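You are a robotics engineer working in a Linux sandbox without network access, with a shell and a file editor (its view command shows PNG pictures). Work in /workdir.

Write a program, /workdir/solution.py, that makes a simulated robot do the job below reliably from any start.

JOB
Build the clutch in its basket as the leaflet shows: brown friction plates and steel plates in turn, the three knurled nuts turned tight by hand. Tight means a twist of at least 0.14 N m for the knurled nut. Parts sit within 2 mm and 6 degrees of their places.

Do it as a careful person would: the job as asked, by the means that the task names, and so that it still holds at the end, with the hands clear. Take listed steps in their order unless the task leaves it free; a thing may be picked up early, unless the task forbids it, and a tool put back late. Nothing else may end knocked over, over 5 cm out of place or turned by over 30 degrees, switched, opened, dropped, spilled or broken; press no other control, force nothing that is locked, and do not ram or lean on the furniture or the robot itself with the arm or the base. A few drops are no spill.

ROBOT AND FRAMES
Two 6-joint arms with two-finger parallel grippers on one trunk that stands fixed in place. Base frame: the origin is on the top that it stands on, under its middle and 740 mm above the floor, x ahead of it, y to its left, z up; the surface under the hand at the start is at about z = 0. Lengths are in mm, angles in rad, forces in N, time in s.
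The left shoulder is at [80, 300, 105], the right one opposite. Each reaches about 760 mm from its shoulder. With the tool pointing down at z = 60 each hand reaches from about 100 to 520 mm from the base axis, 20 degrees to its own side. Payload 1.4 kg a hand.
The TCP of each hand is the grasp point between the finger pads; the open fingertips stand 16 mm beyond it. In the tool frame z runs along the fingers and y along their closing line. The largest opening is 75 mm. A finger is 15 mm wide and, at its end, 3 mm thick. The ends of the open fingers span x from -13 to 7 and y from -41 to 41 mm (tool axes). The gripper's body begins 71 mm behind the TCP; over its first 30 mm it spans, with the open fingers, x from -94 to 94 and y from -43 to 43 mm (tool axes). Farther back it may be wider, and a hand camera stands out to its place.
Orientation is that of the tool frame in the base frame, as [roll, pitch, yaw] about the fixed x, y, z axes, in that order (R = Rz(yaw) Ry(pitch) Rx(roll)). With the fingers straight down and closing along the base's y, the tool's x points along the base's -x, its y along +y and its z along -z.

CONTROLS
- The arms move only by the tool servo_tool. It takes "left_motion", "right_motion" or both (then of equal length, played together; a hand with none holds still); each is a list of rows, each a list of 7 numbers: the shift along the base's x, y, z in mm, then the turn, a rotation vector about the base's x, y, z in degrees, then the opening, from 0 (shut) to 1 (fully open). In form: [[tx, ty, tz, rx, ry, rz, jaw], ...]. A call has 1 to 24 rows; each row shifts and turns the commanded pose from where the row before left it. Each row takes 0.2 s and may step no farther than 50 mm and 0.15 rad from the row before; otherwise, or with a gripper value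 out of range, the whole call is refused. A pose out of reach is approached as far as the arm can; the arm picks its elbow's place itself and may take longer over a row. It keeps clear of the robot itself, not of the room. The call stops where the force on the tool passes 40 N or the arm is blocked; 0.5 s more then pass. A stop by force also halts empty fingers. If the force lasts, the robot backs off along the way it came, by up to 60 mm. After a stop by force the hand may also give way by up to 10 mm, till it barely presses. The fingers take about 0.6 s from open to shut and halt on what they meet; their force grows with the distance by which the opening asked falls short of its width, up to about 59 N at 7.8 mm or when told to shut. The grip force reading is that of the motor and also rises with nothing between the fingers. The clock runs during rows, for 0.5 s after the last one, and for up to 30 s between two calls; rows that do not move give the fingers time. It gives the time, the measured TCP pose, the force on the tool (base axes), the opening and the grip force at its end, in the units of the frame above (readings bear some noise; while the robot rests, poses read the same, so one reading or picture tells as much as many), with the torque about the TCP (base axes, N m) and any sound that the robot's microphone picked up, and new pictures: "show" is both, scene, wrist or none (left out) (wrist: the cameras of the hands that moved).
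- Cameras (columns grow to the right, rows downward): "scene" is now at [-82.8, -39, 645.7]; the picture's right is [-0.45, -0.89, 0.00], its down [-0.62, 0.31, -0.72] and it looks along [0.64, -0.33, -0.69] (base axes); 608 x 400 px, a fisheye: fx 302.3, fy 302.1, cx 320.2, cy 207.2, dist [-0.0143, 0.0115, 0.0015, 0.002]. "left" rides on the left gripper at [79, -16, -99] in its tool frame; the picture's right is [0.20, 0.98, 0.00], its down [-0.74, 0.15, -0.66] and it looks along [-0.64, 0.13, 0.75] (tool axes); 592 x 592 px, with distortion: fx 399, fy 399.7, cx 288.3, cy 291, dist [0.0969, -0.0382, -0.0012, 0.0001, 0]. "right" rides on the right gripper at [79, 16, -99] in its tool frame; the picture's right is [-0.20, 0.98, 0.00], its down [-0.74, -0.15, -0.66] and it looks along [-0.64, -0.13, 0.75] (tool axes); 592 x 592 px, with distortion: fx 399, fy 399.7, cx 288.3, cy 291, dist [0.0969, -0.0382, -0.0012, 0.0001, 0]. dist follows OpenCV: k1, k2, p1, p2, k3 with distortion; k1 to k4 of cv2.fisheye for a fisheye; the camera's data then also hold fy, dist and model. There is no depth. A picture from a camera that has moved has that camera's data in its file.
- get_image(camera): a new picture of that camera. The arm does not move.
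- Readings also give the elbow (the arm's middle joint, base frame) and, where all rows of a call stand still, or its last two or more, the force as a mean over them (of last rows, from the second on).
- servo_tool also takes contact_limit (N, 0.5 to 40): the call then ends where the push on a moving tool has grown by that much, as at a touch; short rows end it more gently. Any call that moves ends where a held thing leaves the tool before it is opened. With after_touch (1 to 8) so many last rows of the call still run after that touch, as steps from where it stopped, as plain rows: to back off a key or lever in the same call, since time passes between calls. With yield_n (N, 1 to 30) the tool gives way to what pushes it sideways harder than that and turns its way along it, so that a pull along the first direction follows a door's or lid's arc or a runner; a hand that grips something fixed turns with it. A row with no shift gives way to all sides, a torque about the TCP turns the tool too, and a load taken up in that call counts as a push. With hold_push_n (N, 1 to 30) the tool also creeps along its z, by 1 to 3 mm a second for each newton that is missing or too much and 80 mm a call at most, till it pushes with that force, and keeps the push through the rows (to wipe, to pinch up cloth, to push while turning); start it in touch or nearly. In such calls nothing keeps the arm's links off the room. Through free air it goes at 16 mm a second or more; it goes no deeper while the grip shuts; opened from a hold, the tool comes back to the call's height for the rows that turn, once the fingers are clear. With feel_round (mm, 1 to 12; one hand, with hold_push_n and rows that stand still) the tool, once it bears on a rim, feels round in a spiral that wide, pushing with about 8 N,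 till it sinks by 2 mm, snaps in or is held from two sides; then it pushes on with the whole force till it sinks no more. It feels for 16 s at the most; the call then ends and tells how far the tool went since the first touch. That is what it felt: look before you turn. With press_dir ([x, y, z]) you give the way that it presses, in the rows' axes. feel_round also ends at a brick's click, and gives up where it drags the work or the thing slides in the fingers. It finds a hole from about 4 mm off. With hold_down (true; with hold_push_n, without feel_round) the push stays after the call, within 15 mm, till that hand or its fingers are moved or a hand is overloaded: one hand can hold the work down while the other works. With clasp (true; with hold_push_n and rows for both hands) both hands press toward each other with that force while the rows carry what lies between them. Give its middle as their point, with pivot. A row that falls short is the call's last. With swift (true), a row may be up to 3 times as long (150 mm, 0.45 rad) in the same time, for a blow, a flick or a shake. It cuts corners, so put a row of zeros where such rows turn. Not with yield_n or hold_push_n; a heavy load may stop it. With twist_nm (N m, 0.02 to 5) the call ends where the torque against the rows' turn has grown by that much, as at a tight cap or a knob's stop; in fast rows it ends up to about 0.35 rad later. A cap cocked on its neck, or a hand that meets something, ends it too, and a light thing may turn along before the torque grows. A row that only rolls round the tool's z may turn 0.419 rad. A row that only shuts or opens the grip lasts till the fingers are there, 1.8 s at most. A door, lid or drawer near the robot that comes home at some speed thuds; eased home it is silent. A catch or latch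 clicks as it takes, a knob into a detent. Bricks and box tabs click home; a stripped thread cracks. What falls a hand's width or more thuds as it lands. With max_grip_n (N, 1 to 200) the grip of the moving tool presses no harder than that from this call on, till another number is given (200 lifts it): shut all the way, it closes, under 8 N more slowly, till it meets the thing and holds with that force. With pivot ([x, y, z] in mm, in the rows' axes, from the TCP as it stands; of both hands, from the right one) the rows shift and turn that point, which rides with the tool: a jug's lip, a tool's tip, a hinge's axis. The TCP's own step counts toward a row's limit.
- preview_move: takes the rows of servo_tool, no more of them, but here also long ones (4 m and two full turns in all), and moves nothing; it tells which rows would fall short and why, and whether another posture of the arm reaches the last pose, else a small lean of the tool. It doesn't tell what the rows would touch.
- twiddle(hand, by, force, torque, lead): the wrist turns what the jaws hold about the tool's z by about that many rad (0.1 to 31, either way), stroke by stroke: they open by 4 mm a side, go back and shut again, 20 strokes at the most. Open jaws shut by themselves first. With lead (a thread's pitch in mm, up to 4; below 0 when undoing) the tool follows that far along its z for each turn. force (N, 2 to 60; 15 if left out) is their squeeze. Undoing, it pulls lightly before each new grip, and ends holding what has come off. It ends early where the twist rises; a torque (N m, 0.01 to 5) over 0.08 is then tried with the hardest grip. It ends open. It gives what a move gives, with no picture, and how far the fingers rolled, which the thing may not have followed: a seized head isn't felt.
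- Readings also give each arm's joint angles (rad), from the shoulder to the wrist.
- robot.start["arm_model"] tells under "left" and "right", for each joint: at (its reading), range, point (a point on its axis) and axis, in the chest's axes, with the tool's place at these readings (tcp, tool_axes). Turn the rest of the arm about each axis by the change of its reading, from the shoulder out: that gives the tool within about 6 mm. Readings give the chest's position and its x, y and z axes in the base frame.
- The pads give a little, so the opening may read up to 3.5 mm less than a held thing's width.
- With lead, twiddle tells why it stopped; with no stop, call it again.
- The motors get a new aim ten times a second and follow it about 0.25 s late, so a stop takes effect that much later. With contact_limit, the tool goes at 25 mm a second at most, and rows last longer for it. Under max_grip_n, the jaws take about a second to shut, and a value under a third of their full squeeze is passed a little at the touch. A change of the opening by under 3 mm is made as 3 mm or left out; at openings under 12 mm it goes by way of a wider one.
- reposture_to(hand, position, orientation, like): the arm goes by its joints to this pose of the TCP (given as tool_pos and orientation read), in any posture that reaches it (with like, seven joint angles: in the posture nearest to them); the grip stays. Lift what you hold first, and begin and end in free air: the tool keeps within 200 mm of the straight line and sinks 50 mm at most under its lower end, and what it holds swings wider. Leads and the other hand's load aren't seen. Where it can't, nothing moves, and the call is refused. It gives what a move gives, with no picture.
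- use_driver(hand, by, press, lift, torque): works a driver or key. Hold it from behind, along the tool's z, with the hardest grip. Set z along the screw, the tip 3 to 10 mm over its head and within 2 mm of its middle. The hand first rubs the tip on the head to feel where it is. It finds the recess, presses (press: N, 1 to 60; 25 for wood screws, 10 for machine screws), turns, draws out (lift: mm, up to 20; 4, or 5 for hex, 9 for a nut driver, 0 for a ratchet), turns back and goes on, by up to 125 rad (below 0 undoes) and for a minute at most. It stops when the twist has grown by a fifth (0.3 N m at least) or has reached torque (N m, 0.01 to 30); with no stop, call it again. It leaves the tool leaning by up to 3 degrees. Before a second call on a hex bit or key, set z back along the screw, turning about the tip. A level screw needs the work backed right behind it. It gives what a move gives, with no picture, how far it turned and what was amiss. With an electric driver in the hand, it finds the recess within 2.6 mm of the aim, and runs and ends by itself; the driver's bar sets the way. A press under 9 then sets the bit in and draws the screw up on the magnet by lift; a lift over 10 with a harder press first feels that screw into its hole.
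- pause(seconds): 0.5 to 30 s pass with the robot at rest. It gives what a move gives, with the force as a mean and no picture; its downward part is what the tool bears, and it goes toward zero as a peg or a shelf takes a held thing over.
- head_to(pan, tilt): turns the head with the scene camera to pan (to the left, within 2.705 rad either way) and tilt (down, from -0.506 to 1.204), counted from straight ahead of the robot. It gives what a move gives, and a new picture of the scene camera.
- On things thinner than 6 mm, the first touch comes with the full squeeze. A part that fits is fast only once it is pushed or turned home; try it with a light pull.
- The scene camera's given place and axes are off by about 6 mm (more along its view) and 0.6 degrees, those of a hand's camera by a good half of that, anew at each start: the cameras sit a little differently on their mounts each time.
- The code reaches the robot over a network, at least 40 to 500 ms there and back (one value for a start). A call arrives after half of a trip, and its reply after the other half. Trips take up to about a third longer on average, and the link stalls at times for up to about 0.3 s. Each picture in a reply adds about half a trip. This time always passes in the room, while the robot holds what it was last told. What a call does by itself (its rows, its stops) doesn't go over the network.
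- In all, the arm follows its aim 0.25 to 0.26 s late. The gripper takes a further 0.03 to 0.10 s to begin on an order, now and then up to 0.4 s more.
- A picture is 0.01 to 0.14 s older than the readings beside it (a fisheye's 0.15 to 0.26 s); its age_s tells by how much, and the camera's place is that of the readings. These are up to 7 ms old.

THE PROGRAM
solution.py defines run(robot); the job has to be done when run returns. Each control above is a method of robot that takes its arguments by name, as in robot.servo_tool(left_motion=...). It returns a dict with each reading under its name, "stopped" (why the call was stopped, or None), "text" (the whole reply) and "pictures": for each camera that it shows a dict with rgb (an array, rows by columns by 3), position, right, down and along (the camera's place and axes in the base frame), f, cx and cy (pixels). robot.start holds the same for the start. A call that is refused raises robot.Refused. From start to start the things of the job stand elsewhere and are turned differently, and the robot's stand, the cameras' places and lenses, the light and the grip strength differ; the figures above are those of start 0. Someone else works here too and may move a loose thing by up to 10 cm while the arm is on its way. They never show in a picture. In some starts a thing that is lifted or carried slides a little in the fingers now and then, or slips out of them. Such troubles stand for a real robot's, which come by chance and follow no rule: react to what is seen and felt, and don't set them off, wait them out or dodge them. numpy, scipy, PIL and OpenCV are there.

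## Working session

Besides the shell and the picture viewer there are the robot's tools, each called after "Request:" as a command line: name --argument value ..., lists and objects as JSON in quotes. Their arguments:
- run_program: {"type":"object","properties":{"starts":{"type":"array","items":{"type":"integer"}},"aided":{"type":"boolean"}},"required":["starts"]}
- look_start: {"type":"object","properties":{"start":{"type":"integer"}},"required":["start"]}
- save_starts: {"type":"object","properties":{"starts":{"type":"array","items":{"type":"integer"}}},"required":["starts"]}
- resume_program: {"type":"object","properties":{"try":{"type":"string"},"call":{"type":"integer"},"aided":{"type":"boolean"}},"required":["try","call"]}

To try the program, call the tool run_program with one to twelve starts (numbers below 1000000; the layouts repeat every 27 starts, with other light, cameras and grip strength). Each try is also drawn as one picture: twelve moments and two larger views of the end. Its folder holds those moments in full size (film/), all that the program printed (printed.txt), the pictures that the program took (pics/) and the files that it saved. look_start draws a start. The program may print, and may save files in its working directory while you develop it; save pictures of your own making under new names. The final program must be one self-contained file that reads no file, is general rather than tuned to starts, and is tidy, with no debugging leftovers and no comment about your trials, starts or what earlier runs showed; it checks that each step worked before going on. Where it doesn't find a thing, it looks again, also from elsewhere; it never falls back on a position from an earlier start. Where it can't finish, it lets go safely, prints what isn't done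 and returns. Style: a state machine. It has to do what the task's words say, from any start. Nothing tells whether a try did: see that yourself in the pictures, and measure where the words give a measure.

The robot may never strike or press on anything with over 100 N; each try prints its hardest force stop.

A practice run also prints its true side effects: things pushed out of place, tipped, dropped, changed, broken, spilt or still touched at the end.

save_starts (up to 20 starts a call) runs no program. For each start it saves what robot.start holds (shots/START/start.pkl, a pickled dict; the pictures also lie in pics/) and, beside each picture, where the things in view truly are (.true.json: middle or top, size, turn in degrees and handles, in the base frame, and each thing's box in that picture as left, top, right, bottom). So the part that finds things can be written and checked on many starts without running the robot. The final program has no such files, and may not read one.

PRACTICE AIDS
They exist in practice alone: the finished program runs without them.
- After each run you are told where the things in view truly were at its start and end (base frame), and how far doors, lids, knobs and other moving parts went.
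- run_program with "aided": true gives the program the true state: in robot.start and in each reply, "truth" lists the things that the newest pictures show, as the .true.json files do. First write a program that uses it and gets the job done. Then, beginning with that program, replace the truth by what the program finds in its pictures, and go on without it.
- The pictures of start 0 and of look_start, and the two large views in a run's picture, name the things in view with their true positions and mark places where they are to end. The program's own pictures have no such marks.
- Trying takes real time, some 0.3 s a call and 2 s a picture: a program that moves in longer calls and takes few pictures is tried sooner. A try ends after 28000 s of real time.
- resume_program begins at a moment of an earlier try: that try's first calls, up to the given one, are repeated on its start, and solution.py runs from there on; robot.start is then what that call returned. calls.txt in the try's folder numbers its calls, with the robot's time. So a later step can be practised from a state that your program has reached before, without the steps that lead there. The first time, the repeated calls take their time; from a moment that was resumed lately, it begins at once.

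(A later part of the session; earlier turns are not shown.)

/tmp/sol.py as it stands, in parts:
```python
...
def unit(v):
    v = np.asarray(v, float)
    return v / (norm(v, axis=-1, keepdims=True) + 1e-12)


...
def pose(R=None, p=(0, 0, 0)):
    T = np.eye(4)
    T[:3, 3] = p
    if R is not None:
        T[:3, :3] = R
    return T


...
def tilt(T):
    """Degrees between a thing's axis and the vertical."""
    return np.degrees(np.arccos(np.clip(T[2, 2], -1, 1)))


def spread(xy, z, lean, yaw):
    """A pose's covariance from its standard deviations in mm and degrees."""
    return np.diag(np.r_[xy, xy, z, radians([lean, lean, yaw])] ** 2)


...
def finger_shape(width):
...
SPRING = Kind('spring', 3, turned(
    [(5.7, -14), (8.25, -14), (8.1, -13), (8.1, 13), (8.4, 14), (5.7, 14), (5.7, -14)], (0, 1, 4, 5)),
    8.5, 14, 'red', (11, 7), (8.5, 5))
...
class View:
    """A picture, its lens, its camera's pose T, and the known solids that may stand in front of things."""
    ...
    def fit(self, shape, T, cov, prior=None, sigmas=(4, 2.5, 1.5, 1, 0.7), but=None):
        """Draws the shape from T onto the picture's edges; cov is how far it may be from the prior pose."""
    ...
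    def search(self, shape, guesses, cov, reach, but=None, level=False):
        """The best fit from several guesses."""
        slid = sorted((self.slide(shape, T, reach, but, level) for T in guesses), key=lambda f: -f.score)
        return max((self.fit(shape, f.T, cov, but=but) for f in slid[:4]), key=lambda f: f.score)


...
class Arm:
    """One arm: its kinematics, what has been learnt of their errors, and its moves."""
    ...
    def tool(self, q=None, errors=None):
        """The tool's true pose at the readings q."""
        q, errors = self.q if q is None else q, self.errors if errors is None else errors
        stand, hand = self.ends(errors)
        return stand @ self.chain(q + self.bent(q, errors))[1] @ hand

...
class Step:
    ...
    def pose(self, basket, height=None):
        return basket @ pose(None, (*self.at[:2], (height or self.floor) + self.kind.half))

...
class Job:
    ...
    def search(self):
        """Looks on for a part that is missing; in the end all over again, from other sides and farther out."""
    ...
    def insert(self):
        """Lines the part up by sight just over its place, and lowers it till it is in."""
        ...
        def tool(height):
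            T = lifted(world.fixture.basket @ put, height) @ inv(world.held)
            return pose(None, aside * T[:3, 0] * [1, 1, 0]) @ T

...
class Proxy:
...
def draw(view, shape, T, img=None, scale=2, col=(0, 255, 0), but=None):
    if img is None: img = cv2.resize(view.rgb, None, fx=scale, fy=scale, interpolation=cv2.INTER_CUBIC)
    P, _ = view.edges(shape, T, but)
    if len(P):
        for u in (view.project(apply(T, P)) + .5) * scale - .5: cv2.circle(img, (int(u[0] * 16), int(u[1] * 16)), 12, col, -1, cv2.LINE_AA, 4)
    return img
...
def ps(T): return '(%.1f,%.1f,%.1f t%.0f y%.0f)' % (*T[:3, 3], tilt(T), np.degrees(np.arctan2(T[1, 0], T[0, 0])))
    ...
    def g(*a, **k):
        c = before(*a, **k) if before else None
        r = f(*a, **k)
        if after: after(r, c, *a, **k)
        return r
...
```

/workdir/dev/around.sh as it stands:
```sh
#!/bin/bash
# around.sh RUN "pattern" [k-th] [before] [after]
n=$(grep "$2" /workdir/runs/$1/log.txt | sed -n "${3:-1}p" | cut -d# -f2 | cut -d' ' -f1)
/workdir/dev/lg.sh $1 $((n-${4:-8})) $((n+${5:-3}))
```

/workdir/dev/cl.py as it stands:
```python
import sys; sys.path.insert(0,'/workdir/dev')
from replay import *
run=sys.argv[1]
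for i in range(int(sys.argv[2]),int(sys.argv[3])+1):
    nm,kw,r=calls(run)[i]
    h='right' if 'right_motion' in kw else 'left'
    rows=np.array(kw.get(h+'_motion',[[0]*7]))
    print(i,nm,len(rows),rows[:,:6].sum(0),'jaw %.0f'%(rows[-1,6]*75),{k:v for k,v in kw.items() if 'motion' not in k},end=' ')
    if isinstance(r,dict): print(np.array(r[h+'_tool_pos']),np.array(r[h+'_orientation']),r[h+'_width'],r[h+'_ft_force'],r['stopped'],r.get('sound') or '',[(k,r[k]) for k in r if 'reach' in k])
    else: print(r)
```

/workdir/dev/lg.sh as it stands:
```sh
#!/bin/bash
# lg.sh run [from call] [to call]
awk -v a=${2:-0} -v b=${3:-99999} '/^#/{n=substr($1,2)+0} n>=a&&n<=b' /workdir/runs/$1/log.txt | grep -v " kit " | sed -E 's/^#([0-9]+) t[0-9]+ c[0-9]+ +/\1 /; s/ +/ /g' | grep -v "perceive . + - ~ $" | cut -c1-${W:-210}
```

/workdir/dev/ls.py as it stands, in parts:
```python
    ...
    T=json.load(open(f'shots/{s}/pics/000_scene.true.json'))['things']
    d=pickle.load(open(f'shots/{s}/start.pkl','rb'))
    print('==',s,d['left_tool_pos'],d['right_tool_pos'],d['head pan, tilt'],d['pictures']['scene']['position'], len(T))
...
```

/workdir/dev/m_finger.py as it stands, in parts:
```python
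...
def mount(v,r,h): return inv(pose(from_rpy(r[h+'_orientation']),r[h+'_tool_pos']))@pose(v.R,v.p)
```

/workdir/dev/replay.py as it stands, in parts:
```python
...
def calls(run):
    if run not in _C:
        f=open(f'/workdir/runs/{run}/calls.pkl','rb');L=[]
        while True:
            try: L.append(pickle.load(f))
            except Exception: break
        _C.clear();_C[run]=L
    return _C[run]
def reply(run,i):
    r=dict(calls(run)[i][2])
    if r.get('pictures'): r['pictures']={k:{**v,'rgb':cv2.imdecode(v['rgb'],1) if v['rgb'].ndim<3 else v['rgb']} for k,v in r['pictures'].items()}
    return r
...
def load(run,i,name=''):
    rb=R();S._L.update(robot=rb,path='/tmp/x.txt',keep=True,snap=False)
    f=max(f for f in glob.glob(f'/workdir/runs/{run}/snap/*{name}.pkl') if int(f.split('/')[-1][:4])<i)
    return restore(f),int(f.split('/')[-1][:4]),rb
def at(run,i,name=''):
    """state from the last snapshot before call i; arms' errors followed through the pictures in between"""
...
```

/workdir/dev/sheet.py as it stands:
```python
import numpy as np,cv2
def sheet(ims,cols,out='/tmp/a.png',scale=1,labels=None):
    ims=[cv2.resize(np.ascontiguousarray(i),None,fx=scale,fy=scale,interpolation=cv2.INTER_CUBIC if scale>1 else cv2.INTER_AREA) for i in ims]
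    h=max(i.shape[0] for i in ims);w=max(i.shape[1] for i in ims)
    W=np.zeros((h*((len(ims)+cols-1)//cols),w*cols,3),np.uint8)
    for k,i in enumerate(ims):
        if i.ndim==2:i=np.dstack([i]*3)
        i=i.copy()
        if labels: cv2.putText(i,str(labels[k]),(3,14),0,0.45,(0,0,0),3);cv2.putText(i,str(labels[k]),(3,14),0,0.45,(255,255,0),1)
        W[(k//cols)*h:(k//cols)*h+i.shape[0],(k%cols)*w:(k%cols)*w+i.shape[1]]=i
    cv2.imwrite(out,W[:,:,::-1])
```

```bash
cd /workdir; W=230 dev/lg.sh 017_start77 252 312
```

```text
253 weigh True 0.61 [-0.1 -0.1 -0.0|0.2 0.1 0.0] part (114.1,-54.8,53.1 t0 y23) w15.5 F [ 0.3 -0.1 -0.7] 
253 == carry 
254 == insert 
255 weigh True 0.64 [-0.0 0.1 0.0|-0.2 -0.1 -0.0] part (27.1,-1.4,128.8 t1 y24) w15.5 F [ 1. 0.6 -0.7] 
257 weigh True 0.63 [-0.0 -0.0 0.0|-0.2 0.2 0.0] part (26.6,0.1,118.3 t1 y24) w15.5 F [1.9 1.9 0.7] 
259 weigh True 0.57 [0.1 0.1 0.1|1.0 -0.7 0.0] part (25.9,-0.1,75.4 t1 y24) w15.5 F [2.6 0.2 3. ] 
260 grip 26 -> 25.6 tool (26.6,-0.0,92.8 t180 y-156)
261 == check 
262 seated spr 0.70 n0 (26.4,-0.1,74.5 t0 y0) off [-0.0 -0.1 -0.0|0.1 -0.2 0.0] turn 0.0
262 == choose todo8
262 == inspect spr(256.8,358.6,13.9 t0 y0)s1.1 
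262 plan spr(256.8,358.6,13.9 t0 y0)s1.1 l cost 13.9 slant 15 w17 held [ 3.65 0. 20. ] q [0.08 0.76 1.11 1. 1.57 0.08] -> seat (-13.2,22.9,74.5 t0 y-60)
265 == grasp spr(256.8,359.7,13.9 t1 y-0)s2.3 
270 grip 0 -> 0.0 tool (255.6,360.2,34.9 t164 y176)
271 grip 26 -> 25.9 tool (255.2,360.3,34.8 t164 y176)
271 !! TROUBLE the fingers missed the spring
271 == recover 
272 == choose todo8
272 == inspect spr(256.8,359.7,13.9 t1 y-0)s2.3 
272 plan spr(256.8,359.7,13.9 t1 y-0)s2.3 l cost 10.0 slant 15 w17 held [ 3.65 0. 20. ] q [0.08 0.75 1.12 0.99 1.64 0.34] -> seat (-13.2,22.9,74.5 t0 y-60)
274 perceive l + - spr(256.8,359.7,13.9 t1 y-0)s2.3 ~ 
274 == choose todo8
274 == search 
276 perceive l + spr(174.9,450.3,14.0 t0 y0)s1.4 - ~ 
276 == choose todo8
276 == inspect spr(174.9,450.3,14.0 t0 y0)s1.4 
276 plan spr(174.9,450.3,14.0 t0 y0)s1.4 l cost 9.9 slant 15 w17 held [ 3.65 0. 20. ] q [-0.13 0.43 1.63 0.81 1.57 0.08] -> seat (-13.2,22.9,74.5 t0 y-60)
278 == grasp spr(174.4,451.5,14.0 t0 y-0)s2.3 
281 grip 0 -> 0.0 tool (172.2,451.6,33.1 t165 y-172)
282 grip 26 -> 25.9 tool (172.9,451.5,33.1 t165 y-172)
282 !! TROUBLE the fingers missed the spring
282 == recover 
283 == choose todo8
283 == inspect spr(174.4,451.5,14.0 t0 y-0)s2.3 
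283 plan spr(174.4,451.5,14.0 t0 y-0)s2.3 l cost 10.0 slant 15 w17 held [ 3.65 0. 20. ] q [-0.14 0.43 1.63 0.81 1.51 -0.18] -> seat (-13.2,22.9,74.5 t0 y-60)
285 perceive l + spr(197.1,455.9,13.9 t1 y0)s2.1 - spr(174.4,451.5,14.0 t0 y-0)s2.3 ~ 
285 == choose todo8
285 == inspect spr(197.1,455.9,13.9 t1 y0)s2.1 
285 plan spr(197.1,455.9,13.9 t1 y0)s2.1 l cost 9.9 slant 15 w17 held [ 3.65 0. 20. ] q [-0.14 0.51 1.52 0.83 1.57 0.08] -> seat (-13.2,22.9,74.5 t0 y-60)
287 == grasp spr(197.4,454.8,13.8 t1 y0)s2.3 
291 grip 0 -> 0.0 tool (195.3,454.6,32.7 t164 y-172)
292 grip 26 -> 25.9 tool (195.7,455.1,31.3 t164 y-172)
292 !! TROUBLE the fingers missed the spring
292 == recover 
293 == choose todo8
293 == inspect spr(197.4,454.8,13.8 t1 y0)s2.3 
293 plan spr(197.4,454.8,13.8 t1 y0)s2.3 l cost 10.0 slant 15 w17 held [ 3.65 0. 20. ] q [-0.14 0.51 1.52 0.84 1.51 -0.18] -> seat (-13.2,22.9,74.5 t0 y-60)
295 perceive l + spr(237.2,467.4,13.9 t1 y0)s1.8 - spr(197.4,454.8,13.8 t1 y0)s2.3 ~ 
295 == choose todo8
295 == inspect spr(237.2,467.4,13.9 t1 y0)s1.8 
295 plan spr(237.2,467.4,13.9 t1 y0)s1.8 l cost 9.9 slant 15 w17 held [ 3.65 0. 20. ] q [-0.16 0.67 1.26 0.92 1.57 0.08] -> seat (-13.2,22.9,74.5 t0 y-60)
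297 == grasp spr(236.9,467.3,13.9 t1 y0)s2.3 
300 grip 0 -> 14.8 tool (235.4,467.0,33.6 t164 y-171)
302 weigh True 0.50 [0.4 1.6 0.1|-1.7 -3.5 0.4] part (234.9,468.3,53.7 t4 y9) w14.8 F [ 0.6 0.9 -1.1] 
302 == carry 
303 CUT stopped in row 11 (left hand): the held thing left the tool; the commanded pose is now the measured one
303 !! TROUBLE the left arm did not get through: stopped in row 11 (left hand): the held thing left the tool; the commanded pose is now the measured one
303 == recover 
307 perceive r + spr(176.8,146.3,8.5 t89 y179)s1.2 ret(133.9,164.4,22.0 t0 y0)s1.3 - ~ 
311 == choose todo8
311 == inspect spr(175.3,145.8,8.7 t88 y176)s1.1 
311 plan spr(175.3,145.8,8.7 t88 y176)s1.1 None
```

```bash
cd /workdir; cat > /tmp/t.py <<'E'
import sys; sys.path.insert(0,'/workdir/dev')
from replay import *
C=calls('017_start77')
print([i for i,c in enumerate(C) if isinstance(c[2],dict) and c[2].get('truth')][:10])
print(C[277][2].keys())
E
python3 /tmp/t.py; python3 dev/cl.py 017_start77 263 303 | cut -c1-220; ls runs/017_start77; cat dev/crop.py
```

```text
[0, 1, 2, 3, 4, 5, 6, 7, 8, 9]
dict_keys(['stopped', 'text', 'clock', 'left_tool_pos', 'left_orientation', 'left_ft_force', 'left_moment', 'left_width', 'left_grip_force', 'left_joint angles', 'left_elbow', 'right_tool_pos', 'right_orientation', 'right_ft_force', 'right_moment', 'right_width', 'right_grip_force', 'right_joint angles', 'right_elbow', "left joints allow a turn about the tool's z of", 'chest position', 'chest axes', 'head pan, tilt', 'truth', 'pictures'])
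263 servo_tool 19 [-289.45 -470.64   59.51   -2.06   -4.06 -118.58] jaw 26 {} [  25.8 -566.6  188.6] [-3.14  0.14  1.44] 25.6 [0.9, -3.6, 1.2] None  []
264 servo_tool 21 [ 509.05 -305.62 -107.03    4.05   -5.04  -97.06] jaw 26 {} [534.3 259.4  84.6] [-3.11  0.27 -3.13] 25.6 [-10.4, 1.1, -3.8] None  []
265 servo_tool 1 [0. 0. 0. 0. 0. 0.] jaw 26 {'show': 'wrist'} [534.8 258.5  85.1] [-3.11  0.27 -3.13] 25.6 [-4.1, 0.5, -1.2] None  []
266 servo_tool 4 [ -0.03   1.14 -30.31   0.    -0.44  -0.04] jaw 26 {} [534.3 260.1  50.9] [-3.12  0.27 -3.13] 25.6 [3.7, -0.7, -0.4] None  []
267 servo_tool 3 [  0.1    0.15 -15.86  -0.04  -0.19  -0.03] jaw 26 {} [534.4 259.4  36.2] [-3.12  0.28 -3.13] 25.6 [-5.3, 0.6, -0.8] None  []
268 servo_tool 1 [ 0.12  0.75  1.32 -0.08 -0.14 -0.02] jaw 26 {} [534.2 260.   35.7] [-3.12  0.28 -3.13] 25.6 [-8.5, 0.9, -1.5] None  []
269 servo_tool 1 [ 0.26  0.34  1.34 -0.08 -0.03 -0.02] jaw 26 {} [534.3 260.7  37.1] [-3.12  0.28 -3.13] 25.6 [-0.4, -0.3, -0.8] None  []
270 servo_tool 1 [0. 0. 0. 0. 0. 0.] jaw 0 {'max_grip_n': 200} [535.3 260.8  38.9] [-3.12  0.29 -3.13] 0.0 [0.6, -0.6, -0.2] None  []
271 servo_tool 1 [0. 0. 0. 0. 0. 0.] jaw 26 {} [534.9 260.9  38.9] [-3.12  0.28 -3.13] 25.9 [-0.5, -0.6, -0.3] None  []
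272 servo_tool 6 [ 0.01 -0.04 45.   -0.    0.   -0.  ] jaw 26 {} [533.9 260.4  84.6] [-3.12  0.29 -3.13] 25.9 [-5.2, -0.6, -2.1] None  []
273 servo_tool 2 [ 1.02 -2.72 -0.02 -0.46  0.13 15.12] jaw 26 {} [535.9 257.8  83.6] [-3.1   0.28 -2.87] 25.9 [-5.5, 1.2, -1.9] None  []
274 servo_tool 1 [0. 0. 0. 0. 0. 0.] jaw 26 {'show': 'wrist'} [535.8 258.3  83.7] [-3.1   0.28 -2.87] 25.9 [0.3, -0.3, 0.0] None  []
275 servo_tool 8 [-111.45   -7.21   82.93    3.18    3.43  -16.41] jaw 75 {} [424.5 251.3 168.3] [-3.12  0.22  3.12] 74.9 [4.5, -0.7, 2.5] None  []
276 servo_tool 1 [0. 0. 0. 0. 0. 0.] jaw 75 {'show': 'wrist'} [424.5 251.4 168.1] [-3.12  0.22  3.12] 74.9 [-0.8, -0.1, -1.0] None  []
277 servo_tool 4 [ 29.12  98.92 -83.81   0.3   -2.73  13.74] jaw 26 {} [454.4 350.4  86.2] [-3.12  0.27 -2.92] 26.3 [-4.8, -1.3, -0.7] None  []
278 servo_tool 1 [0. 0. 0. 0. 0. 0.] jaw 26 {'show': 'wrist'} [454.3 350.2  86.3] [-3.12  0.27 -2.92] 26.3 [-0.5, 0.1, 0.4] None  []
279 servo_tool 3 [ -1.02   1.13 -30.93  -0.05  -0.44  -0.05] jaw 26 {} [453.3 351.4  54.2] [-3.12  0.28 -2.92] 26.3 [5.7, -0.1, 1.8] None  []
280 servo_tool 3 [ -0.22  -0.03 -17.02  -0.1    0.06  -0.08] jaw 26 {} [452.5 351.7  37.5] [-3.12  0.28 -2.92] 26.3 [-0.5, -0.4, 0.9] None  []
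281 servo_tool 1 [0. 0. 0. 0. 0. 0.] jaw 0 {'max_grip_n': 200} [452.2 351.5  37. ] [-3.12  0.27 -2.92] 0.0 [-1.5, -0.2, 0.3] None  []
282 servo_tool 1 [0. 0. 0. 0. 0. 0.] jaw 26 {} [452.9 351.4  37. ] [-3.12  0.28 -2.92] 25.9 [0.2, -0.5, 0.8] None  []
283 servo_tool 6 [ 0.02 -0.18 44.98 -0.   -0.   -0.  ] jaw 26 {} [451.6 351.6  78.2] [-3.12  0.27 -2.92] 25.9 [5.3, 0.5, -0.5] None  []
284 servo_tool 2 [ -0.16   2.34   2.45   0.37   0.06 -14.96] jaw 26 {} [451.3 353.7  83.2] [-3.12  0.27  3.1 ] 25.9 [-6.7, -1.8, -3.9] None  []
285 servo_tool 1 [0. 0. 0. 0. 0. 0.] jaw 26 {'show': 'wrist'} [451.3 353.6  83.4] [-3.12  0.27  3.1 ] 25.9 [-1.3, 0.1, -0.1] None  []
286 servo_tool 2 [23.5   1.65 -0.02 -0.49 -0.53 15.15] jaw 26 {} [475.3 355.7  84.2] [-3.11  0.28 -2.92] 25.9 [4.9, 1.2, 1.1] None  []
287 servo_tool 1 [0. 0. 0. 0. 0. 0.] jaw 26 {'show': 'wrist'} [475.5 355.5  84.1] [-3.11  0.28 -2.92] 25.9 [0.4, -0.1, 1.1] None  []
288 servo_tool 3 [  0.34  -1.18 -30.2    0.25  -0.01   0.16] jaw 26 {} [477.2 354.8  55.3] [-3.11  0.29 -2.92] 25.9 [0.4, -0.1, 0.4] None  []
289 servo_tool 1 [-1.05 -0.35 -1.37  0.28  0.2   0.2 ] jaw 26 {} [475.5 354.8  53.6] [-3.12  0.28 -2.91] 25.9 [2.4, 0.6, 0.9] None  []
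290 servo_tool 3 [  0.05  -0.11 -16.87  -0.01  -0.01  -0.05] jaw 26 {} [475.6 354.3  37.3] [-3.12  0.28 -2.91] 25.9 [0.2, -0.3, 0.4] None  []
291 servo_tool 1 [0. 0. 0. 0. 0. 0.] jaw 0 {'max_grip_n': 200} [475.4 354.4  36.7] [-3.12  0.28 -2.91] 0.0 [-0.3, -0.5, 0.1] None  []
292 servo_tool 1 [0. 0. 0. 0. 0. 0.] jaw 26 {} [475.8 354.9  35.3] [-3.12  0.28 -2.91] 25.9 [1.3, 0.4, 0.2] None  []
293 servo_tool 6 [ 0.01 -0.18 44.98 -0.   -0.   -0.  ] jaw 26 {} [474.5 354.1  76.8] [-3.12  0.27 -2.91] 25.9 [-4.3, -0.8, -2.9] None  []
294 servo_tool 2 [ -0.19   2.76   2.95   0.34  -0.07 -15.25] jaw 26 {} [474.6 355.3  80. ] [-3.13  0.28  3.1 ] 25.9 [5.6, 0.5, 0.9] None  []
295 servo_tool 1 [0. 0. 0. 0. 0. 0.] jaw 26 {'show': 'wrist'} [474.6 356.   80. ] [-3.13  0.28  3.1 ] 25.9 [-0.2, -0.1, -0.3] None  []
296 servo_tool 3 [40.63 10.37  1.44 -0.75 -0.33 15.88] jaw 26 {} [515.2 366.8  85. ] [-3.11  0.29 -2.91] 25.9 [-7.5, -2.3, -3.0] None  []
297 servo_tool 1 [0. 0. 0. 0. 0. 0.] jaw 26 {'show': 'wrist'} [515.2 366.6  85.2] [-3.11  0.29 -2.91] 25.9 [-2.5, -1.6, -1.3] None  []
298 servo_tool 3 [ -0.16  -0.08 -30.35   0.14   0.06   0.13] jaw 26 {} [514.6 366.   55.5] [-3.11  0.29 -2.9 ] 25.9 [2.1, -0.4, 1.6] None  []
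299 servo_tool 3 [  0.23   0.3  -17.45   0.06   0.01   0.03] jaw 26 {} [516.  367.1  38.8] [-3.11  0.29 -2.9 ] 25.9 [-7.7, -1.1, -1.0] None  []
300 servo_tool 1 [0. 0. 0. 0. 0. 0.] jaw 0 {'max_grip_n': 200} [515.7 366.7  37.8] [-3.12  0.29 -2.9 ] 14.8 [-2.2, -0.5, 0.5] None  []
301 servo_tool 6 [ 0.01 -0.19 44.99 -0.   -0.   -0.  ] jaw 0 {} [514.5 366.1  77.9] [-3.12  0.28 -2.9 ] 14.8 [2.0, 0.3, -1.4] None  []
302 servo_tool 1 [0. 0. 0. 0. 0. 0.] jaw 0 {'show': 'wrist'} [514.5 366.1  77.9] [-3.12  0.28 -2.9 ] 14.8 [0.6, 0.9, -1.1] None  []
303 servo_tool 20 [-248.85 -437.24   73.8    15.61   -3.92  -69.91] jaw 0 {} [445.6  86.8 219.3] [-3.08  0.52  2.75] 0.0 [-6.6, 2.3, -4.4] stopped in row 11 (left hand): the held thing left the tool; the commanded pose i
calls.pkl
calls.txt
film
film.png
log.txt
pics
printed.txt
snap
solution.py
"""crop.py RUN [-w] calls... : crops at the fingers (or whole pictures with -w)"""
import sys; sys.path.insert(0,'/workdir/dev')
import pickle,cv2
from sheet import sheet
a=sys.argv[2:];whole='-w' in a;want=[int(x) for x in a if x!='-w']
f=open(f'/workdir/runs/{sys.argv[1]}/calls.pkl','rb');ims={};i=0
while i<=max(want):
    n,kw,r=pickle.load(f)
    if i in want:
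        p=cv2.imdecode(list(r['pictures'].values())[0]['rgb'],1)[::-1,::-1];ims[i]=p if whole else p[230:450,180:420]
    i+=1
sheet([ims[i] for i in want],3 if whole else 4,scale=.85 if whole else 1.6,labels=want)
```

```bash
cd /workdir; cat > /tmp/t.py <<'E'
import sys; sys.path.insert(0,'/workdir/dev')
from replay import *
C=calls('017_start77')
for i in (0,262,265,274,278,285,287,295,297,302): print(i,[(t['name'],t['centre']) for t in C[i][2]['truth'] if 'spring'==t['name'][-6:] or 'basket' in t['name']])
E
python3 /tmp/t.py; python3 dev/crop.py 017_start77 265 278 287 297 302 253 255
```

```text
0 [('clutch spring', [465.0, 351.0, 14.0]), ('clutch spring', [547.0, 259.0, 14.0]), ('clutch spring', [404.0, -154.0, 14.0]), ('clutch basket', [290.0, -100.0, 55.0])]
262 [('clutch spring', [465.0, 351.0, 14.0]), ('clutch spring', [547.0, 259.0, 14.0]), ('clutch spring', [316.0, -100.0, 75.0])]
265 [('clutch spring', [465.0, 351.0, 14.0]), ('clutch spring', [547.0, 259.0, 14.0]), ('clutch spring', [316.0, -100.0, 75.0])]
274 [('clutch spring', [465.0, 351.0, 14.0]), ('clutch spring', [700.0, 209.0, 8.0]), ('clutch spring', [316.0, -100.0, 75.0])]
278 [('clutch spring', [465.0, 351.0, 14.0]), ('clutch spring', [700.0, 209.0, 8.0]), ('clutch spring', [316.0, -100.0, 75.0])]
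285 [('clutch spring', [488.0, 354.0, 14.0]), ('clutch spring', [700.0, 209.0, 8.0]), ('clutch spring', [316.0, -100.0, 75.0])]
287 [('clutch spring', [488.0, 354.0, 14.0]), ('clutch spring', [700.0, 209.0, 8.0]), ('clutch spring', [316.0, -100.0, 75.0])]
295 [('clutch spring', [528.0, 366.0, 14.0]), ('clutch spring', [700.0, 209.0, 8.0]), ('clutch spring', [316.0, -100.0, 75.0])]
297 [('clutch spring', [528.0, 366.0, 14.0]), ('clutch spring', [700.0, 209.0, 8.0]), ('clutch spring', [316.0, -100.0, 75.0])]
302 [('clutch spring', [526.0, 368.0, 54.0]), ('clutch spring', [700.0, 209.0, 8.0]), ('clutch spring', [316.0, -100.0, 75.0])]
```

View /tmp/a.png

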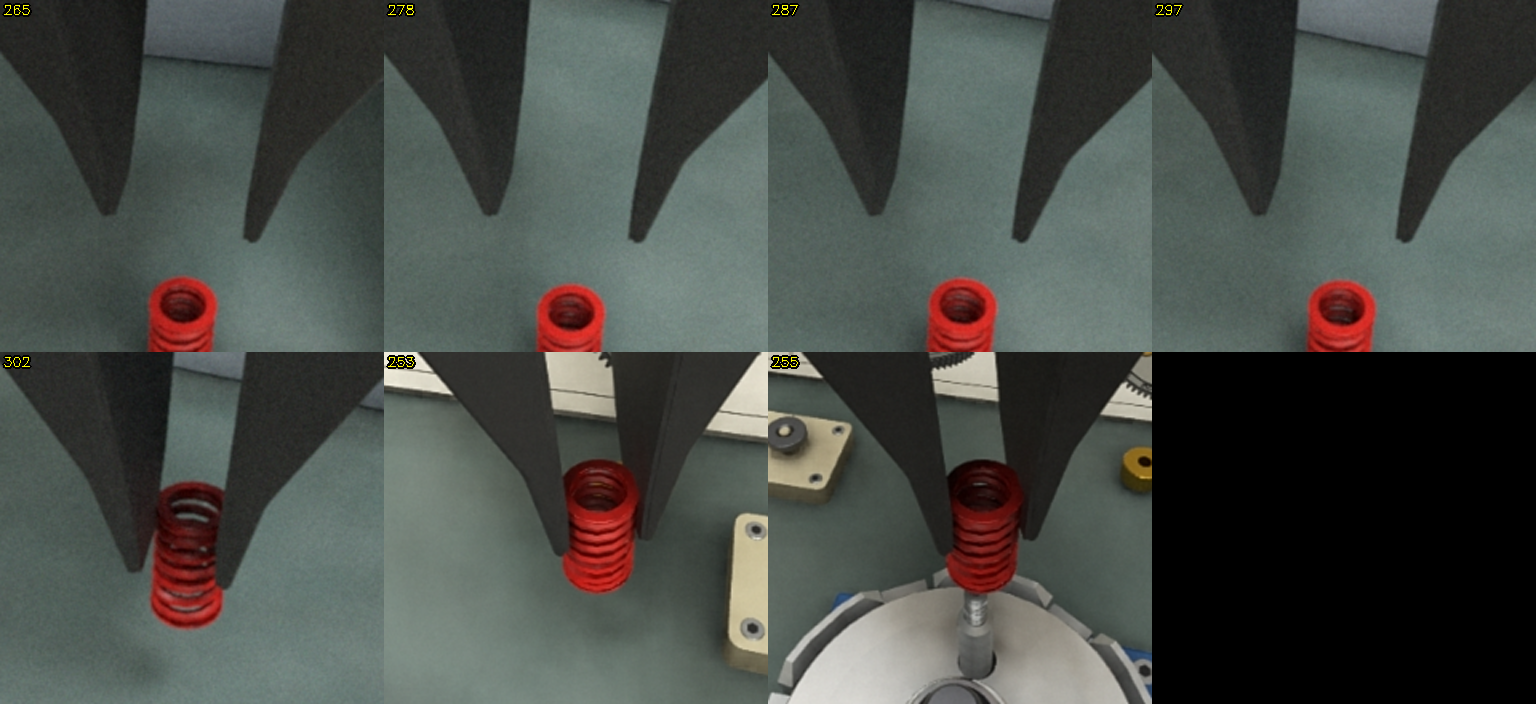

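```bash
cd /workdir; cat > /tmp/t.py <<'E'
import sys; sys.path.insert(0,'/workdir/dev')
from replay import *
run='017_start77';ims=[]
for i in (276,278,302,253):
    job,view,arm=at(run,i); w=job.world
    print(i,arm.hand,'mount',arm.mount[:3,3],'w',arm.width,'tool',ps(arm.tool()))
    T=arm.tool()
    img=draw(view,finger_shape(arm.width),T,scale=3,but=arm)
    f=view.fit(finger_shape(arm.width),T,spread(3,3,.5,.5),but=arm);print('  refit',f.score,(inv(T)@f.T)[:3,3])
    if i>=300 or i==253:
        p=job.part;g=job.plan.grip;draw(view,SPRING.shape,T@g.held,img,3,(0,0,255),but=p)
        for d in (-12,-8,-4,0,4,8,12):
            ray=unit((T@g.held)[:3,3]-view.eye)
            view.solids=[s for s in view.solids if s[0] is not p]
            ff=view.fit(SPRING.shape,pose(None,d*ray)@T@g.held,spread(3,3,5,5))
            print('   ',d,'%.2f'%ff.score,(inv(T)@ff.T)[:3,3],'%.1f'%(180-tilt(inv(T)@ff.T)))
    ims.append(img[::-1,::-1][500:1400,450:1350])
sheet(ims,2,scale=.8)
E
python3 /tmp/t.py
```

```text
276 left mount [ 79.21 -15.17 -99.1 ] w 74.9 tool (145.3,350.5,164.3 t168 y174)
  refit 0.22894024119778336 [-1.56 -0.14 -0.64]
278 left mount [ 79.21 -15.17 -99.1 ] w 26.3 tool (174.3,450.6,82.4 t165 y-172)
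  refit 0.7370069458737395 [ 8.71  1.9  -4.96]
302 left mount [ 79.21 -15.17 -99.1 ] w 14.8 tool (234.2,466.6,73.6 t165 y-171)
  refit 0.7233640217488854 [ 8.56  1.88 -4.83]
    -12 0.49 [ 2.7   2.09 21.8 ] 16.7
    -8 0.49 [ 2.53  2.12 22.06] 17.0
    -4 0.49 [ 2.47  2.13 22.15] 17.0
    0 0.49 [ 2.38  2.15 22.29] 17.2
    4 0.49 [ 2.23  2.2  22.53] 17.4
    8 0.48 [ 0.75  2.49 24.6 ] 22.6
    12 0.45 [-3.04  4.33 29.38] 21.5
253 right mount [ 80.64  19.62 -99.36] w 15.5 tool (114.7,-54.4,70.8 t180 y-157)
  refit 0.6465977714031865 [ 0.16  0.08 -0.5 ]
    -12 0.58 [ 4.45  1.15 12.6 ] 7.1
    -8 0.59 [ 4.33  1.11 12.8 ] 7.0
    -4 0.60 [ 4.14  1.07 13.09] 6.9
    0 0.58 [ 2.56  0.61 15.32] 4.8
    4 0.57 [ 2.56  0.66 15.35] 4.9
    8 0.53 [ 0.38  0.11 19.65] 5.4
    12 0.53 [-2.55 -0.99 24.12] 2.6
```

```bash
cd /workdir; cat > /tmp/t.py <<'E'
import sys; sys.path.insert(0,'/workdir/dev')
from replay import *
import glob,pickle
def starts():
    for r in sorted(glob.glob('runs/01[67]_start*')):
        f=open(r+'/calls.pkl','rb');yield r[5:],pickle.load(f)[2]
ims=[];labels=[]
for name,st in starts():
    class RB: start=st
    out=[]
    for hand in ('right','left'):
        arm=Arm(RB,hand);view=View(st['pictures'][hand])
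        fit=view.search(finger_shape(arm.width),[arm.reading],spread(7,7,.35,.35),30)
        m=inv(fit.T)@view.T
        out.append('%s %.2f n%d %s'%(hand[0],fit.score,fit.count,m[:3,3]))
        if fit.score<.5 and len(ims)<6: ims.append(draw(view,finger_shape(arm.width),fit.T,scale=1)[::-1,::-1]);labels.append(name+hand)
    print(name,*out)
sheet(ims,3,scale=.85,labels=labels)
E
python3 /tmp/t.py
```

```text
016_start27 r 0.75 n272 [ 74.71  19.45 -92.57] l 0.74 n272 [ 73.99 -15.61 -94.94]
016_start29 r 0.74 n272 [  82.93   16.64 -104.6 ] l 0.74 n272 [ 76.41 -16.32 -97.96]
016_start31 r 0.73 n272 [  78.63   17.43 -100.2 ] l 0.58 n272 [  82.89  -17.41 -106.1 ]
016_start33 r 0.74 n272 [  81.25   19.58 -101.16] l 0.74 n272 [ 75.09 -17.19 -99.16]
016_start35 r 0.73 n272 [ 80.18  18.28 -99.  ] l 0.73 n272 [ 78.11 -18.16 -98.52]
016_start40 r 0.72 n272 [ 81.93  19.21 -99.72] l 0.75 n272 [ 83.57 -16.45 -99.89]
016_start45 r 0.74 n272 [ 76.6   17.02 -95.93] l 0.74 n272 [ 77.06 -14.45 -96.64]
016_start53 r 0.74 n272 [ 77.36  14.51 -97.52] l 0.74 n272 [ 79.7  -14.63 -99.14]
017_start58 r 0.73 n272 [  83.97   17.52 -101.28] l 0.70 n272 [  83.02  -14.77 -107.92]
017_start61 r 0.73 n272 [ 76.45  18.04 -96.4 ] l 0.55 n272 [  84.05  -17.64 -105.08]
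017_start62 r 0.72 n272 [ 75.51  17.6  -93.82] l 0.74 n272 [  81.37  -17.28 -100.75]
017_start63 r 0.69 n272 [  83.29   18.98 -104.52] l 0.74 n272 [ 75.38 -16.51 -98.73]
017_start65 r 0.74 n272 [  83.52   15.22 -100.81] l 0.74 n272 [ 77.95 -18.34 -99.36]
017_start66 r 0.75 n272 [ 82.41  17.96 -99.33] l 0.74 n272 [  83.07  -16.51 -102.  ]
017_start68 r 0.73 n272 [ 80.13  18.36 -97.52] l 0.71 n272 [ 78.36 -17.76 -98.06]
017_start69 r 0.71 n272 [  79.71   15.9  -103.99] l 0.71 n272 [ 78.77 -17.4  -98.79]
017_start70 r 0.75 n272 [  81.08   16.68 -100.38] l 0.69 n272 [ 77.78 -18.34 -99.89]
017_start73 r 0.74 n272 [  81.42   16.01 -101.92] l 0.70 n272 [ 76.87 -15.76 -95.2 ]
017_start77 r 0.74 n272 [ 80.64  19.62 -99.36] l 0.39 n272 [ 78.1  -13.39 -98.91]
017_start82 r 0.72 n272 [  83.05   15.86 -101.96] l 0.75 n272 [  79.9   -17.64 -100.97]
```

```bash
cd /workdir; cat > /tmp/t.py <<'E'
import sys; sys.path.insert(0,'/workdir/dev')
from replay import *
import glob,pickle,time
def starts():
    for r in sorted(glob.glob('runs/01[67]_start*')):
        f=open(r+'/calls.pkl','rb');yield r[5:],pickle.load(f)[2]
    for r in sorted(glob.glob('shots/*')): yield r,pickle.load(open(r+'/start.pkl','rb'))
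ims=[];labels=[]
for name,st in starts():
    class RB: start=st
    out=[]
    for hand in ('right','left'):
        arm=Arm(RB,hand);view=View(st['pictures'][hand])
        f0=view.search(finger_shape(arm.width),[arm.reading],spread(7,7,.35,.35),30)
        t=time.time()
        G=[pose(None,d*view.T[:3,2])@arm.reading for d in (0,-4,4,-8,8,-12,12)]
        fit=view.search(finger_shape(arm.width),G,spread(7,7,.35,.35),40)
        m=inv(fit.T)@view.T;d=norm(f0.T[:3,3]-fit.T[:3,3])
        if fit.score<.66 or d>.5:
            print(name,'%s %.2f (was %.2f, d %.1f) %s'%(hand[0],fit.score,f0.score,d,m[:3,3]),'%.2fs'%(time.time()-t))
            if len(ims)<6: ims.append(draw(view,finger_shape(arm.width),fit.T,scale=1)[::-1,::-1]);labels.append(name+hand)
sheet(ims,3,scale=.85,labels=labels)
E
python3 /tmp/t.py
```

```text
016_start31 l 0.69 (was 0.58, d 1.0) [  84.24  -21.17 -103.21] 0.15s
017_start61 l 0.67 (was 0.55, d 0.9) [  85.81  -20.62 -102.09] 0.15s
017_start77 l 0.71 (was 0.39, d 9.3) [ 71.17 -15.95 -92.62] 0.16s
```

```bash
cd /workdir; grep TROUBLE runs/017_start73/log.txt | cut -d' ' -f1,5- | head -12;  W=200 dev/around.sh 017_start73 "missed the friction" 1 8 14
```

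```text
#77 TROUBLE the fingers missed the friction plate
#160 TROUBLE the fingers missed the friction plate
#169 TROUBLE the fingers missed the friction plate
#178 TROUBLE the fingers missed the friction plate
#249 TROUBLE the pressure plate is not in the fingers as it should be
#253 TROUBLE the pressure plate is not in the fingers as it should be
#256 TROUBLE the pressure plate is not in the fingers as it should be
#259 TROUBLE the pressure plate is not in the fingers as it should be
#262 TROUBLE the pressure plate is not in the fingers as it should be
#265 TROUBLE the pressure plate is not in the fingers as it should be
#268 TROUBLE the pressure plate is not in the fingers as it should be
#271 TROUBLE the pressure plate is not in the fingers as it should be
69 == check 
70 seated S 0.70 n0 (0.4,-1.1,39.7 t0 y-0) off [0.4 -1.1 -0.8|0.4 -0.1 -0.4] TRUE(-0.0,-1.4,40.0 t0 y-60 z[39.0, 41.0]) turn 0.1
70 == choose todo17
70 == inspect F(-110.7,-165.8,13.9 t0 y22)s1.1TRUE(-111.0,-166.2,14.0 t0 y-96 z[12.0, 15.0]) 
70 plan F(-110.7,-165.8,13.9 t0 y22)s1.1 r cost 3.6 slant 0 w19 held [ 0.5 -48. 12. ] q [-0.15 0.66 1.33 1.12 1.57 -0.28] -> seat (0.0,0.0,64.0 t0 y0)
72 == grasp F(-110.7,-166.0,13.8 t0 y22)s1.9TRUE(-111.0,-166.2,14.0 t0 y-96 z[12.0, 15.0]) 
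76 grip 0 -> 11.0 tool (-81.3,-129.3,24.9 t180 y142)
77 grip 28 -> 28.1 tool (-80.8,-129.3,25.3 t180 y143)
77 !! TROUBLE the fingers missed the friction plate
77 == recover 
78 == choose todo17
78 == inspect F(-110.0,305.0,13.8 t0 y48)s1.4TRUE(-109.6,304.8,14.0 t0 y-102 z[12.0, 15.0]) 
78 plan F(-110.0,305.0,13.8 t0 y48)s1.4 r cost 2.4 slant 0 w69 held [ 0.5 0. 12. ] q [1.22 0.04 2.17 0.88 1.53 0.46] -> seat (0.0,0.0,62.5 t0 y0)
80 perceive r + - ret(134.5,214.9,22.0 t0 y0)s1.3 spr(69.0,451.1,14.0 t0 y-0)s1.5 ~ 
80 == grasp F(-109.9,305.2,13.5 t0 y48)s2.1TRUE(-109.6,304.8,14.0 t0 y-102 z[12.0, 15.0]) 
87 grip 75 -> 69.6 tool (-109.4,304.9,24.4 t180 y178)
89 weigh True 0.68 [-0.6 0.2 -0.4|-0.3 0.6 0.3] part (-110.5,305.2,56.9 t0 y-12) w69.6 F [ 1. 0.6 -0.8] TRUE(-110.3,304.1,57.0 t1 y-102 z[55.0, 59.0])
89 == carry 
90 == insert 
91 weigh True 0.67 [0.0 0.0 0.1|0.0 0.1 0.1] part (0.2,-0.6,116.0 t0 y-60) w69.9 F [-0.5 0.2 0.1] TRUE(-0.0,-1.4,116.0 t0 y-150 z[114.0, 118.0])
```

```bash
cd /workdir; grep TROUBLE runs/017_start66/log.txt | cut -d' ' -f1,5- | head -12;  W=200 dev/around.sh 017_start66 "no way to take" 1 4 12; W=200 dev/around.sh 017_start66 "has slid" 1 8 6;  W=200 dev/around.sh 017_start66 "get round" 1 7 12
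```

```text
#158 TROUBLE there is no way to take the knurled nut
#160 TROUBLE there is no way to take the knurled nut
#162 TROUBLE there is no way to take the knurled nut
#208 TROUBLE the pressure plate has slid in the fingers
#316 TROUBLE the fingers did not get round the spring retainer
#325 TROUBLE the fingers did not get round the spring retainer
154 grip 35 -> 34.6 tool (71.0,-250.4,18.7 t179 y170)
156 perceive r + - nut(229.7,-197.1,7.0 t1 y-0)s1.5 ~ 
156 == choose todo14
156 == inspect nut(43.0,-138.3,10.2 t74 y-107)s2.0TRUE(43.0,-138.0,12.0 t73 y165 z[-4.0, 27.0]) 
156 plan nut(43.0,-138.3,10.2 t74 y-107)s2.0 None
158 perceive r + nut(229.4,-196.4,7.0 t1 y-0)s1.4 - ~ 
158 plan nut(42.9,-137.9,10.2 t74 y-107)s2.1 None
158 == make_room nut(42.9,-137.9,10.2 t74 y-107)s2.1TRUE(43.0,-138.0,12.0 t73 y165 z[-4.0, 27.0]) 
158 plan nut(42.9,-137.9,10.2 t74 y-107)s2.1 None
158 !! TROUBLE there is no way to take the knurled nut
158 == recover 
158 == choose todo14
158 == inspect nut(42.9,-137.9,10.2 t74 y-107)s2.1TRUE(43.0,-138.0,12.0 t73 y165 z[-4.0, 27.0]) 
158 plan nut(42.9,-137.9,10.2 t74 y-107)s2.1 None
160 plan nut(42.8,-138.0,10.2 t74 y-107)s2.1 None
160 == make_room nut(42.8,-138.0,10.2 t74 y-107)s2.1TRUE(43.0,-138.0,12.0 t73 y165 z[-4.0, 27.0]) 
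160 plan nut(42.8,-138.0,10.2 t74 y-107)s2.1 None
160 !! TROUBLE there is no way to take the knurled nut
160 == recover 
160 == choose todo14
160 == inspect nut(42.8,-138.0,10.2 t74 y-107)s2.1TRUE(43.0,-138.0,12.0 t73 y165 z[-4.0, 27.0]) 
160 plan nut(42.8,-138.0,10.2 t74 y-107)s2.1 None
162 plan nut(42.9,-138.0,10.2 t74 y-107)s2.1 None
162 == make_room nut(42.9,-138.0,10.2 t74 y-107)s2.1TRUE(43.0,-138.0,12.0 t73 y165 z[-4.0, 27.0]) 
162 plan nut(42.9,-138.0,10.2 t74 y-107)s2.1 None
162 !! TROUBLE there is no way to take the knurled nut
162 == recover 
162 == choose todo14
162 == choose todo14
162 == inspect S(30.2,-164.6,13.3 t1 y20)s1.6TRUE(30.0,-165.0,13.0 t0 y-70 z[12.0, 14.0]) 
162 plan S(30.2,-164.6,13.3 t1 y20)s1.6 r cost 1.9 slant 0 w16 held [ 0.5 43. 15.3] q [ 0.03 0.25 1.94 0.97 1.56 -0.3 ] -> seat (0.0,0.0,60.5 t0 y0)
164 == grasp S(30.4,-164.5,12.9 t0 y20)s2.1TRUE(30.0,-165.0,13.0 t0 y-70 z[12.0, 14.0]) 
167 grip 0 -> 14.8 tool (44.8,-204.6,25.8 t180 y-160)
169 weigh True 0.56 [-0.5 0.1 -0.0|-0.5 -0.1 0.1] part (30.1,-164.5,53.5 t1 y19) w14.8 F [-0.2 0.4 -1.7] TRUE(30.0,-165.0,54.0 t0 y-71 z[52.0, 55.0])
169 == carry 
170 == insert 
204 grip 0 -> 30.8 tool (-47.7,-450.6,24.9 t180 y-179)
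206 weigh True 0.60 [0.5 -0.0 -0.4|0.1 0.1 0.5] part (-47.8,-451.0,49.5 t1 y0) w30.8 F [-0.2 0. -2.1] TRUE(-49.0,-450.0,49.0 t1 y30 z[39.0, 60.0])
206 == carry 
207 == insert 
208 weigh True 0.56 [0.4 -0.1 3.5|-0.2 -0.3 -3.8] part (1.1,0.6,120.4 t1 y4) w30.8 F [-1.1 -1.5 -1.3] TRUE(1.0,1.0,121.0 t0 y34 z[110.0, 131.0])
208 !! TROUBLE the pressure plate has slid in the fingers
208 == recover 
209 weigh True 0.57 [0.0 -0.0 -0.0|0.0 -0.0 -0.2] part (1.1,0.6,120.4 t1 y4) w30.8 F [-0.5 -0.9 -1.9] TRUE(1.0,1.0,121.0 t0 y34 z[110.0, 131.0])
209 == carry 
210 == insert 
211 weigh True 0.57 [-0.0 0.0 -0.0|-0.0 0.1 0.0] part (1.5,0.1,121.5 t1 y0) w30.8 F [ 0. 0.2 -1.7] TRUE(1.0,0.0,122.0 t1 y30 z[111.0, 133.0])
213 weigh True 0.59 [0.0 0.1 -0.1|0.0 0.1 -0.2] part (0.5,-0.6,113.3 t1 y0) w30.8 F [1.2 0. 0.2] TRUE(0.0,-1.0,114.0 t1 y30 z[103.0, 125.0])
311 perceive r + - pin(144.5,167.2,10.3 t47 y-2)s1.0 ~ 
311 == grasp ret(134.4,214.9,22.5 t0 y-0)s2.3TRUE(135.0,215.0,22.0 t0 y-90 z[20.0, 24.0]) 
316 !! TROUBLE the fingers did not get round the spring retainer
316 == recover 
317 == choose todo6
317 == inspect ret(134.4,214.9,22.5 t0 y-0)s2.3TRUE(135.0,215.0,22.0 t0 y-90 z[20.0, 24.0]) 
317 plan ret(134.4,214.9,22.5 t0 y-0)s2.3 r cost 8.2 slant 22 w20 held [ 3.45 0. 15.71] q [ 0.83 1.11 0.47 1.19 1.45 -0.23] -> seat (26.4,0.0,90.5 t0 y53)
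319 perceive r + ret(134.9,165.1,22.0 t0 y0)s2.7 - ~ 
319 == grasp ret(134.6,214.5,22.5 t0 y0)s2.4TRUE(135.0,215.0,22.0 t0 y-90 z[20.0, 24.0]) 
325 !! TROUBLE the fingers did not get round the spring retainer
325 == recover 
326 == choose todo6
326 == inspect ret(134.9,165.1,22.0 t0 y0)s2.7TRUE(135.0,165.0,22.0 t0 y-90 z[20.0, 24.0]) 
326 plan ret(134.9,165.1,22.0 t0 y0)s2.7 r cost 4.4 slant 0 w20 held [ 0.5 0. 11.5] q [ 0.85 1.02 0.66 1.46 1.56 -2. ] -> seat (26.4,0.0,90.5 t0 y53)
328 == grasp ret(134.9,165.0,22.0 t0 y0)s2.3TRUE(135.0,165.0,22.0 t0 y-90 z[20.0, 24.0]) 
```

```bash
cd /workdir; for s in 70 61 58 82 65 68 63 62; do echo "== $s"; grep TROUBLE runs/017_start$s/log.txt | cut -d' ' -f6- | cut -c1-70 | uniq -c | head -8; done; W=200 dev/around.sh 017_start70 "get round" 1 7 10; W=200 dev/around.sh 017_start61 "no way to take" 1 6 3
```

```text
== 70
      1 the fingers did not get round the knurled nut
== 61
      3 the friction plate is not in the fingers as it should be
      2 the fingers missed the friction plate
      3 there is no way to take the pressure plate
      2 the left arm finds no free way
     20 the pressure plate is not in the fingers as it should be
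== 58
      4 there is no way to take the lifter pin
      1 the right arm finds no free way
      4 the left arm finds no free way
      8 there is no way to take the lifter pin
      1 the right arm finds no free way
      1 the right arm did not get through: row 17 (row 17: the arm would meet 
      4 the right arm finds no free way
      2 the left arm finds no free way
== 82
     25 the friction plate is not in the fingers as it should be
== 65
     25 the friction plate is not in the fingers as it should be
== 68
      3 the friction plate is not in the fingers as it should be
      4 the lifter pin cannot be looked at
      2 there is no way to take the lifter pin
      1 the lifter pin cannot be looked at
      3 there is no way to take the lifter pin
      1 the lifter pin cannot be looked at
      1 there is no way to take the lifter pin
      2 the right arm finds no free way
== 63
      1 the spring retainer does not go into its place
     12 there is no way to take the knurled nut
      1 the right arm finds no free way
== 62
      1 the nut has not taken its thread
476 == choose todo1
476 == inspect nut(72.6,-268.3,7.0 t2 y0)s1.2TRUE none 
476 plan nut(72.6,-268.3,7.0 t2 y0)s1.2 r cost 33.6 slant 30 w20 held [ 4.05 0. 14.82] q [-0.09 1.06 0.68 0.82 1.59 -0.02] -> spot (-130.0,-50.0,7.0 t0 y-54)
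478 == grasp nut(72.8,-268.2,7.0 t2 y0)s2.5TRUE(76.8,-267.4,7.0 t0 y-36 z[0.0, 14.0]) 
483 !! TROUBLE the fingers did not get round the knurled nut
483 == recover 
484 == choose todo1
484 == inspect nut(72.8,-268.2,7.0 t2 y0)s2.5TRUE(76.8,-267.4,7.0 t0 y-36 z[0.0, 14.0]) 
484 plan nut(72.8,-268.2,7.0 t2 y0)s2.5 r cost 33.7 slant 30 w20 held [ 4.05 0. 14.82] q [-0.11 1.07 0.67 0.83 1.45 -0.27] -> spot (-130.0,-50.0,7.0 t0 y-54)
486 == grasp nut(72.7,-268.2,7.1 t3 y0)s2.5TRUE(76.8,-267.4,7.0 t0 y-36 z[0.0, 14.0]) 
489 grip 0 -> 18.7 tool (69.1,-265.4,19.5 t148 y145)
491 weigh True 0.64 [-0.4 0.2 -0.3|-2.1 -0.1 1.2] part (72.5,-266.7,43.8 t5 y-35) w18.7 F [-1.4 -0.4 -1.6] TRUE(77.5,-266.7,43.0 t2 y-36 z[36.0, 51.0])
491 == carry 
492 == put_down 
493 weigh True 0.64 [0.0 0.0 0.0|1.5 3.4 -1.0] part (-130.1,-50.0,51.1 t4 y-53) w18.7 F [0.9 0.9 0.9] TRUE(-129.2,-53.2,51.0 t3 y-54 z[43.0, 59.0])
225 grip 29 -> 28.8 tool (-133.2,-46.5,19.8 t142 y125)
227 == choose todo12
227 == inspect PP(11.4,-365.9,17.4 t9 y74)s2.2TRUE(11.3,-366.3,18.0 t9 y-16 z[-3.0, 38.0]) 
227 plan PP(11.4,-365.9,17.4 t9 y74)s2.2 r cost 37.1 slant 49 w31 held [ 7.33 0. 15.63] q [-0.26 1.23 0.37 0.82 1.63 0.14] -> spot (-110.0,-165.0,22.0 t0 y-120)
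229 perceive r + - ~ PP(11.2,-368.8,17.6 t9 y76)s2.4
229 plan PP(11.2,-368.8,17.6 t9 y76)s2.4 None
231 perceive r + - ~ PP(11.3,-365.9,17.6 t9 y74)s2.1
231 plan PP(11.3,-365.9,17.6 t9 y74)s2.1 None
231 == make_room PP(11.3,-365.9,17.6 t9 y74)s2.1TRUE(11.3,-366.3,18.0 t9 y-16 z[-3.0, 38.0]) 
231 !! TROUBLE there is no way to take the pressure plate
231 == recover 
231 == choose todo12
231 == inspect PP(11.3,-365.9,17.6 t9 y74)s2.1TRUE(11.3,-366.3,18.0 t9 y-16 z[-3.0, 38.0]) 
231 plan PP(11.3,-365.9,17.6 t9 y74)s2.1 None
233 perceive r + bear(-96.5,-428.5,4.9 t1 y-0)s1.5 - ~ 
233 plan PP(10.8,-367.0,16.9 t9 y73)s2.2 r cost 37.5 slant 49 w31 held [ 7.33 0. 15.63] q [-0.26 1.25 0.32 0.84 1.65 0.15] -> spot (-110.0,-165.0,22.0 t0 y-120)
```

```bash
cd /workdir; cat > /tmp/t.py <<'E'
import sys; sys.path.insert(0,'/workdir/dev')
from replay import *
ims=[reply('017_start61',i)['pictures']['right']['rgb'][::-1,::-1] for i in (229,231)]
import pickle
for s in (19,14):
    p=pickle.load(open(f'shots/{s}/start.pkl','rb'))['pictures']['scene']['rgb'];ims.append(cv2.resize(p[40:240,280:480],(592,592),interpolation=cv2.INTER_CUBIC))
sheet(ims,2,scale=.9)
E
python3 /tmp/t.py
```

```text
(no output)
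```

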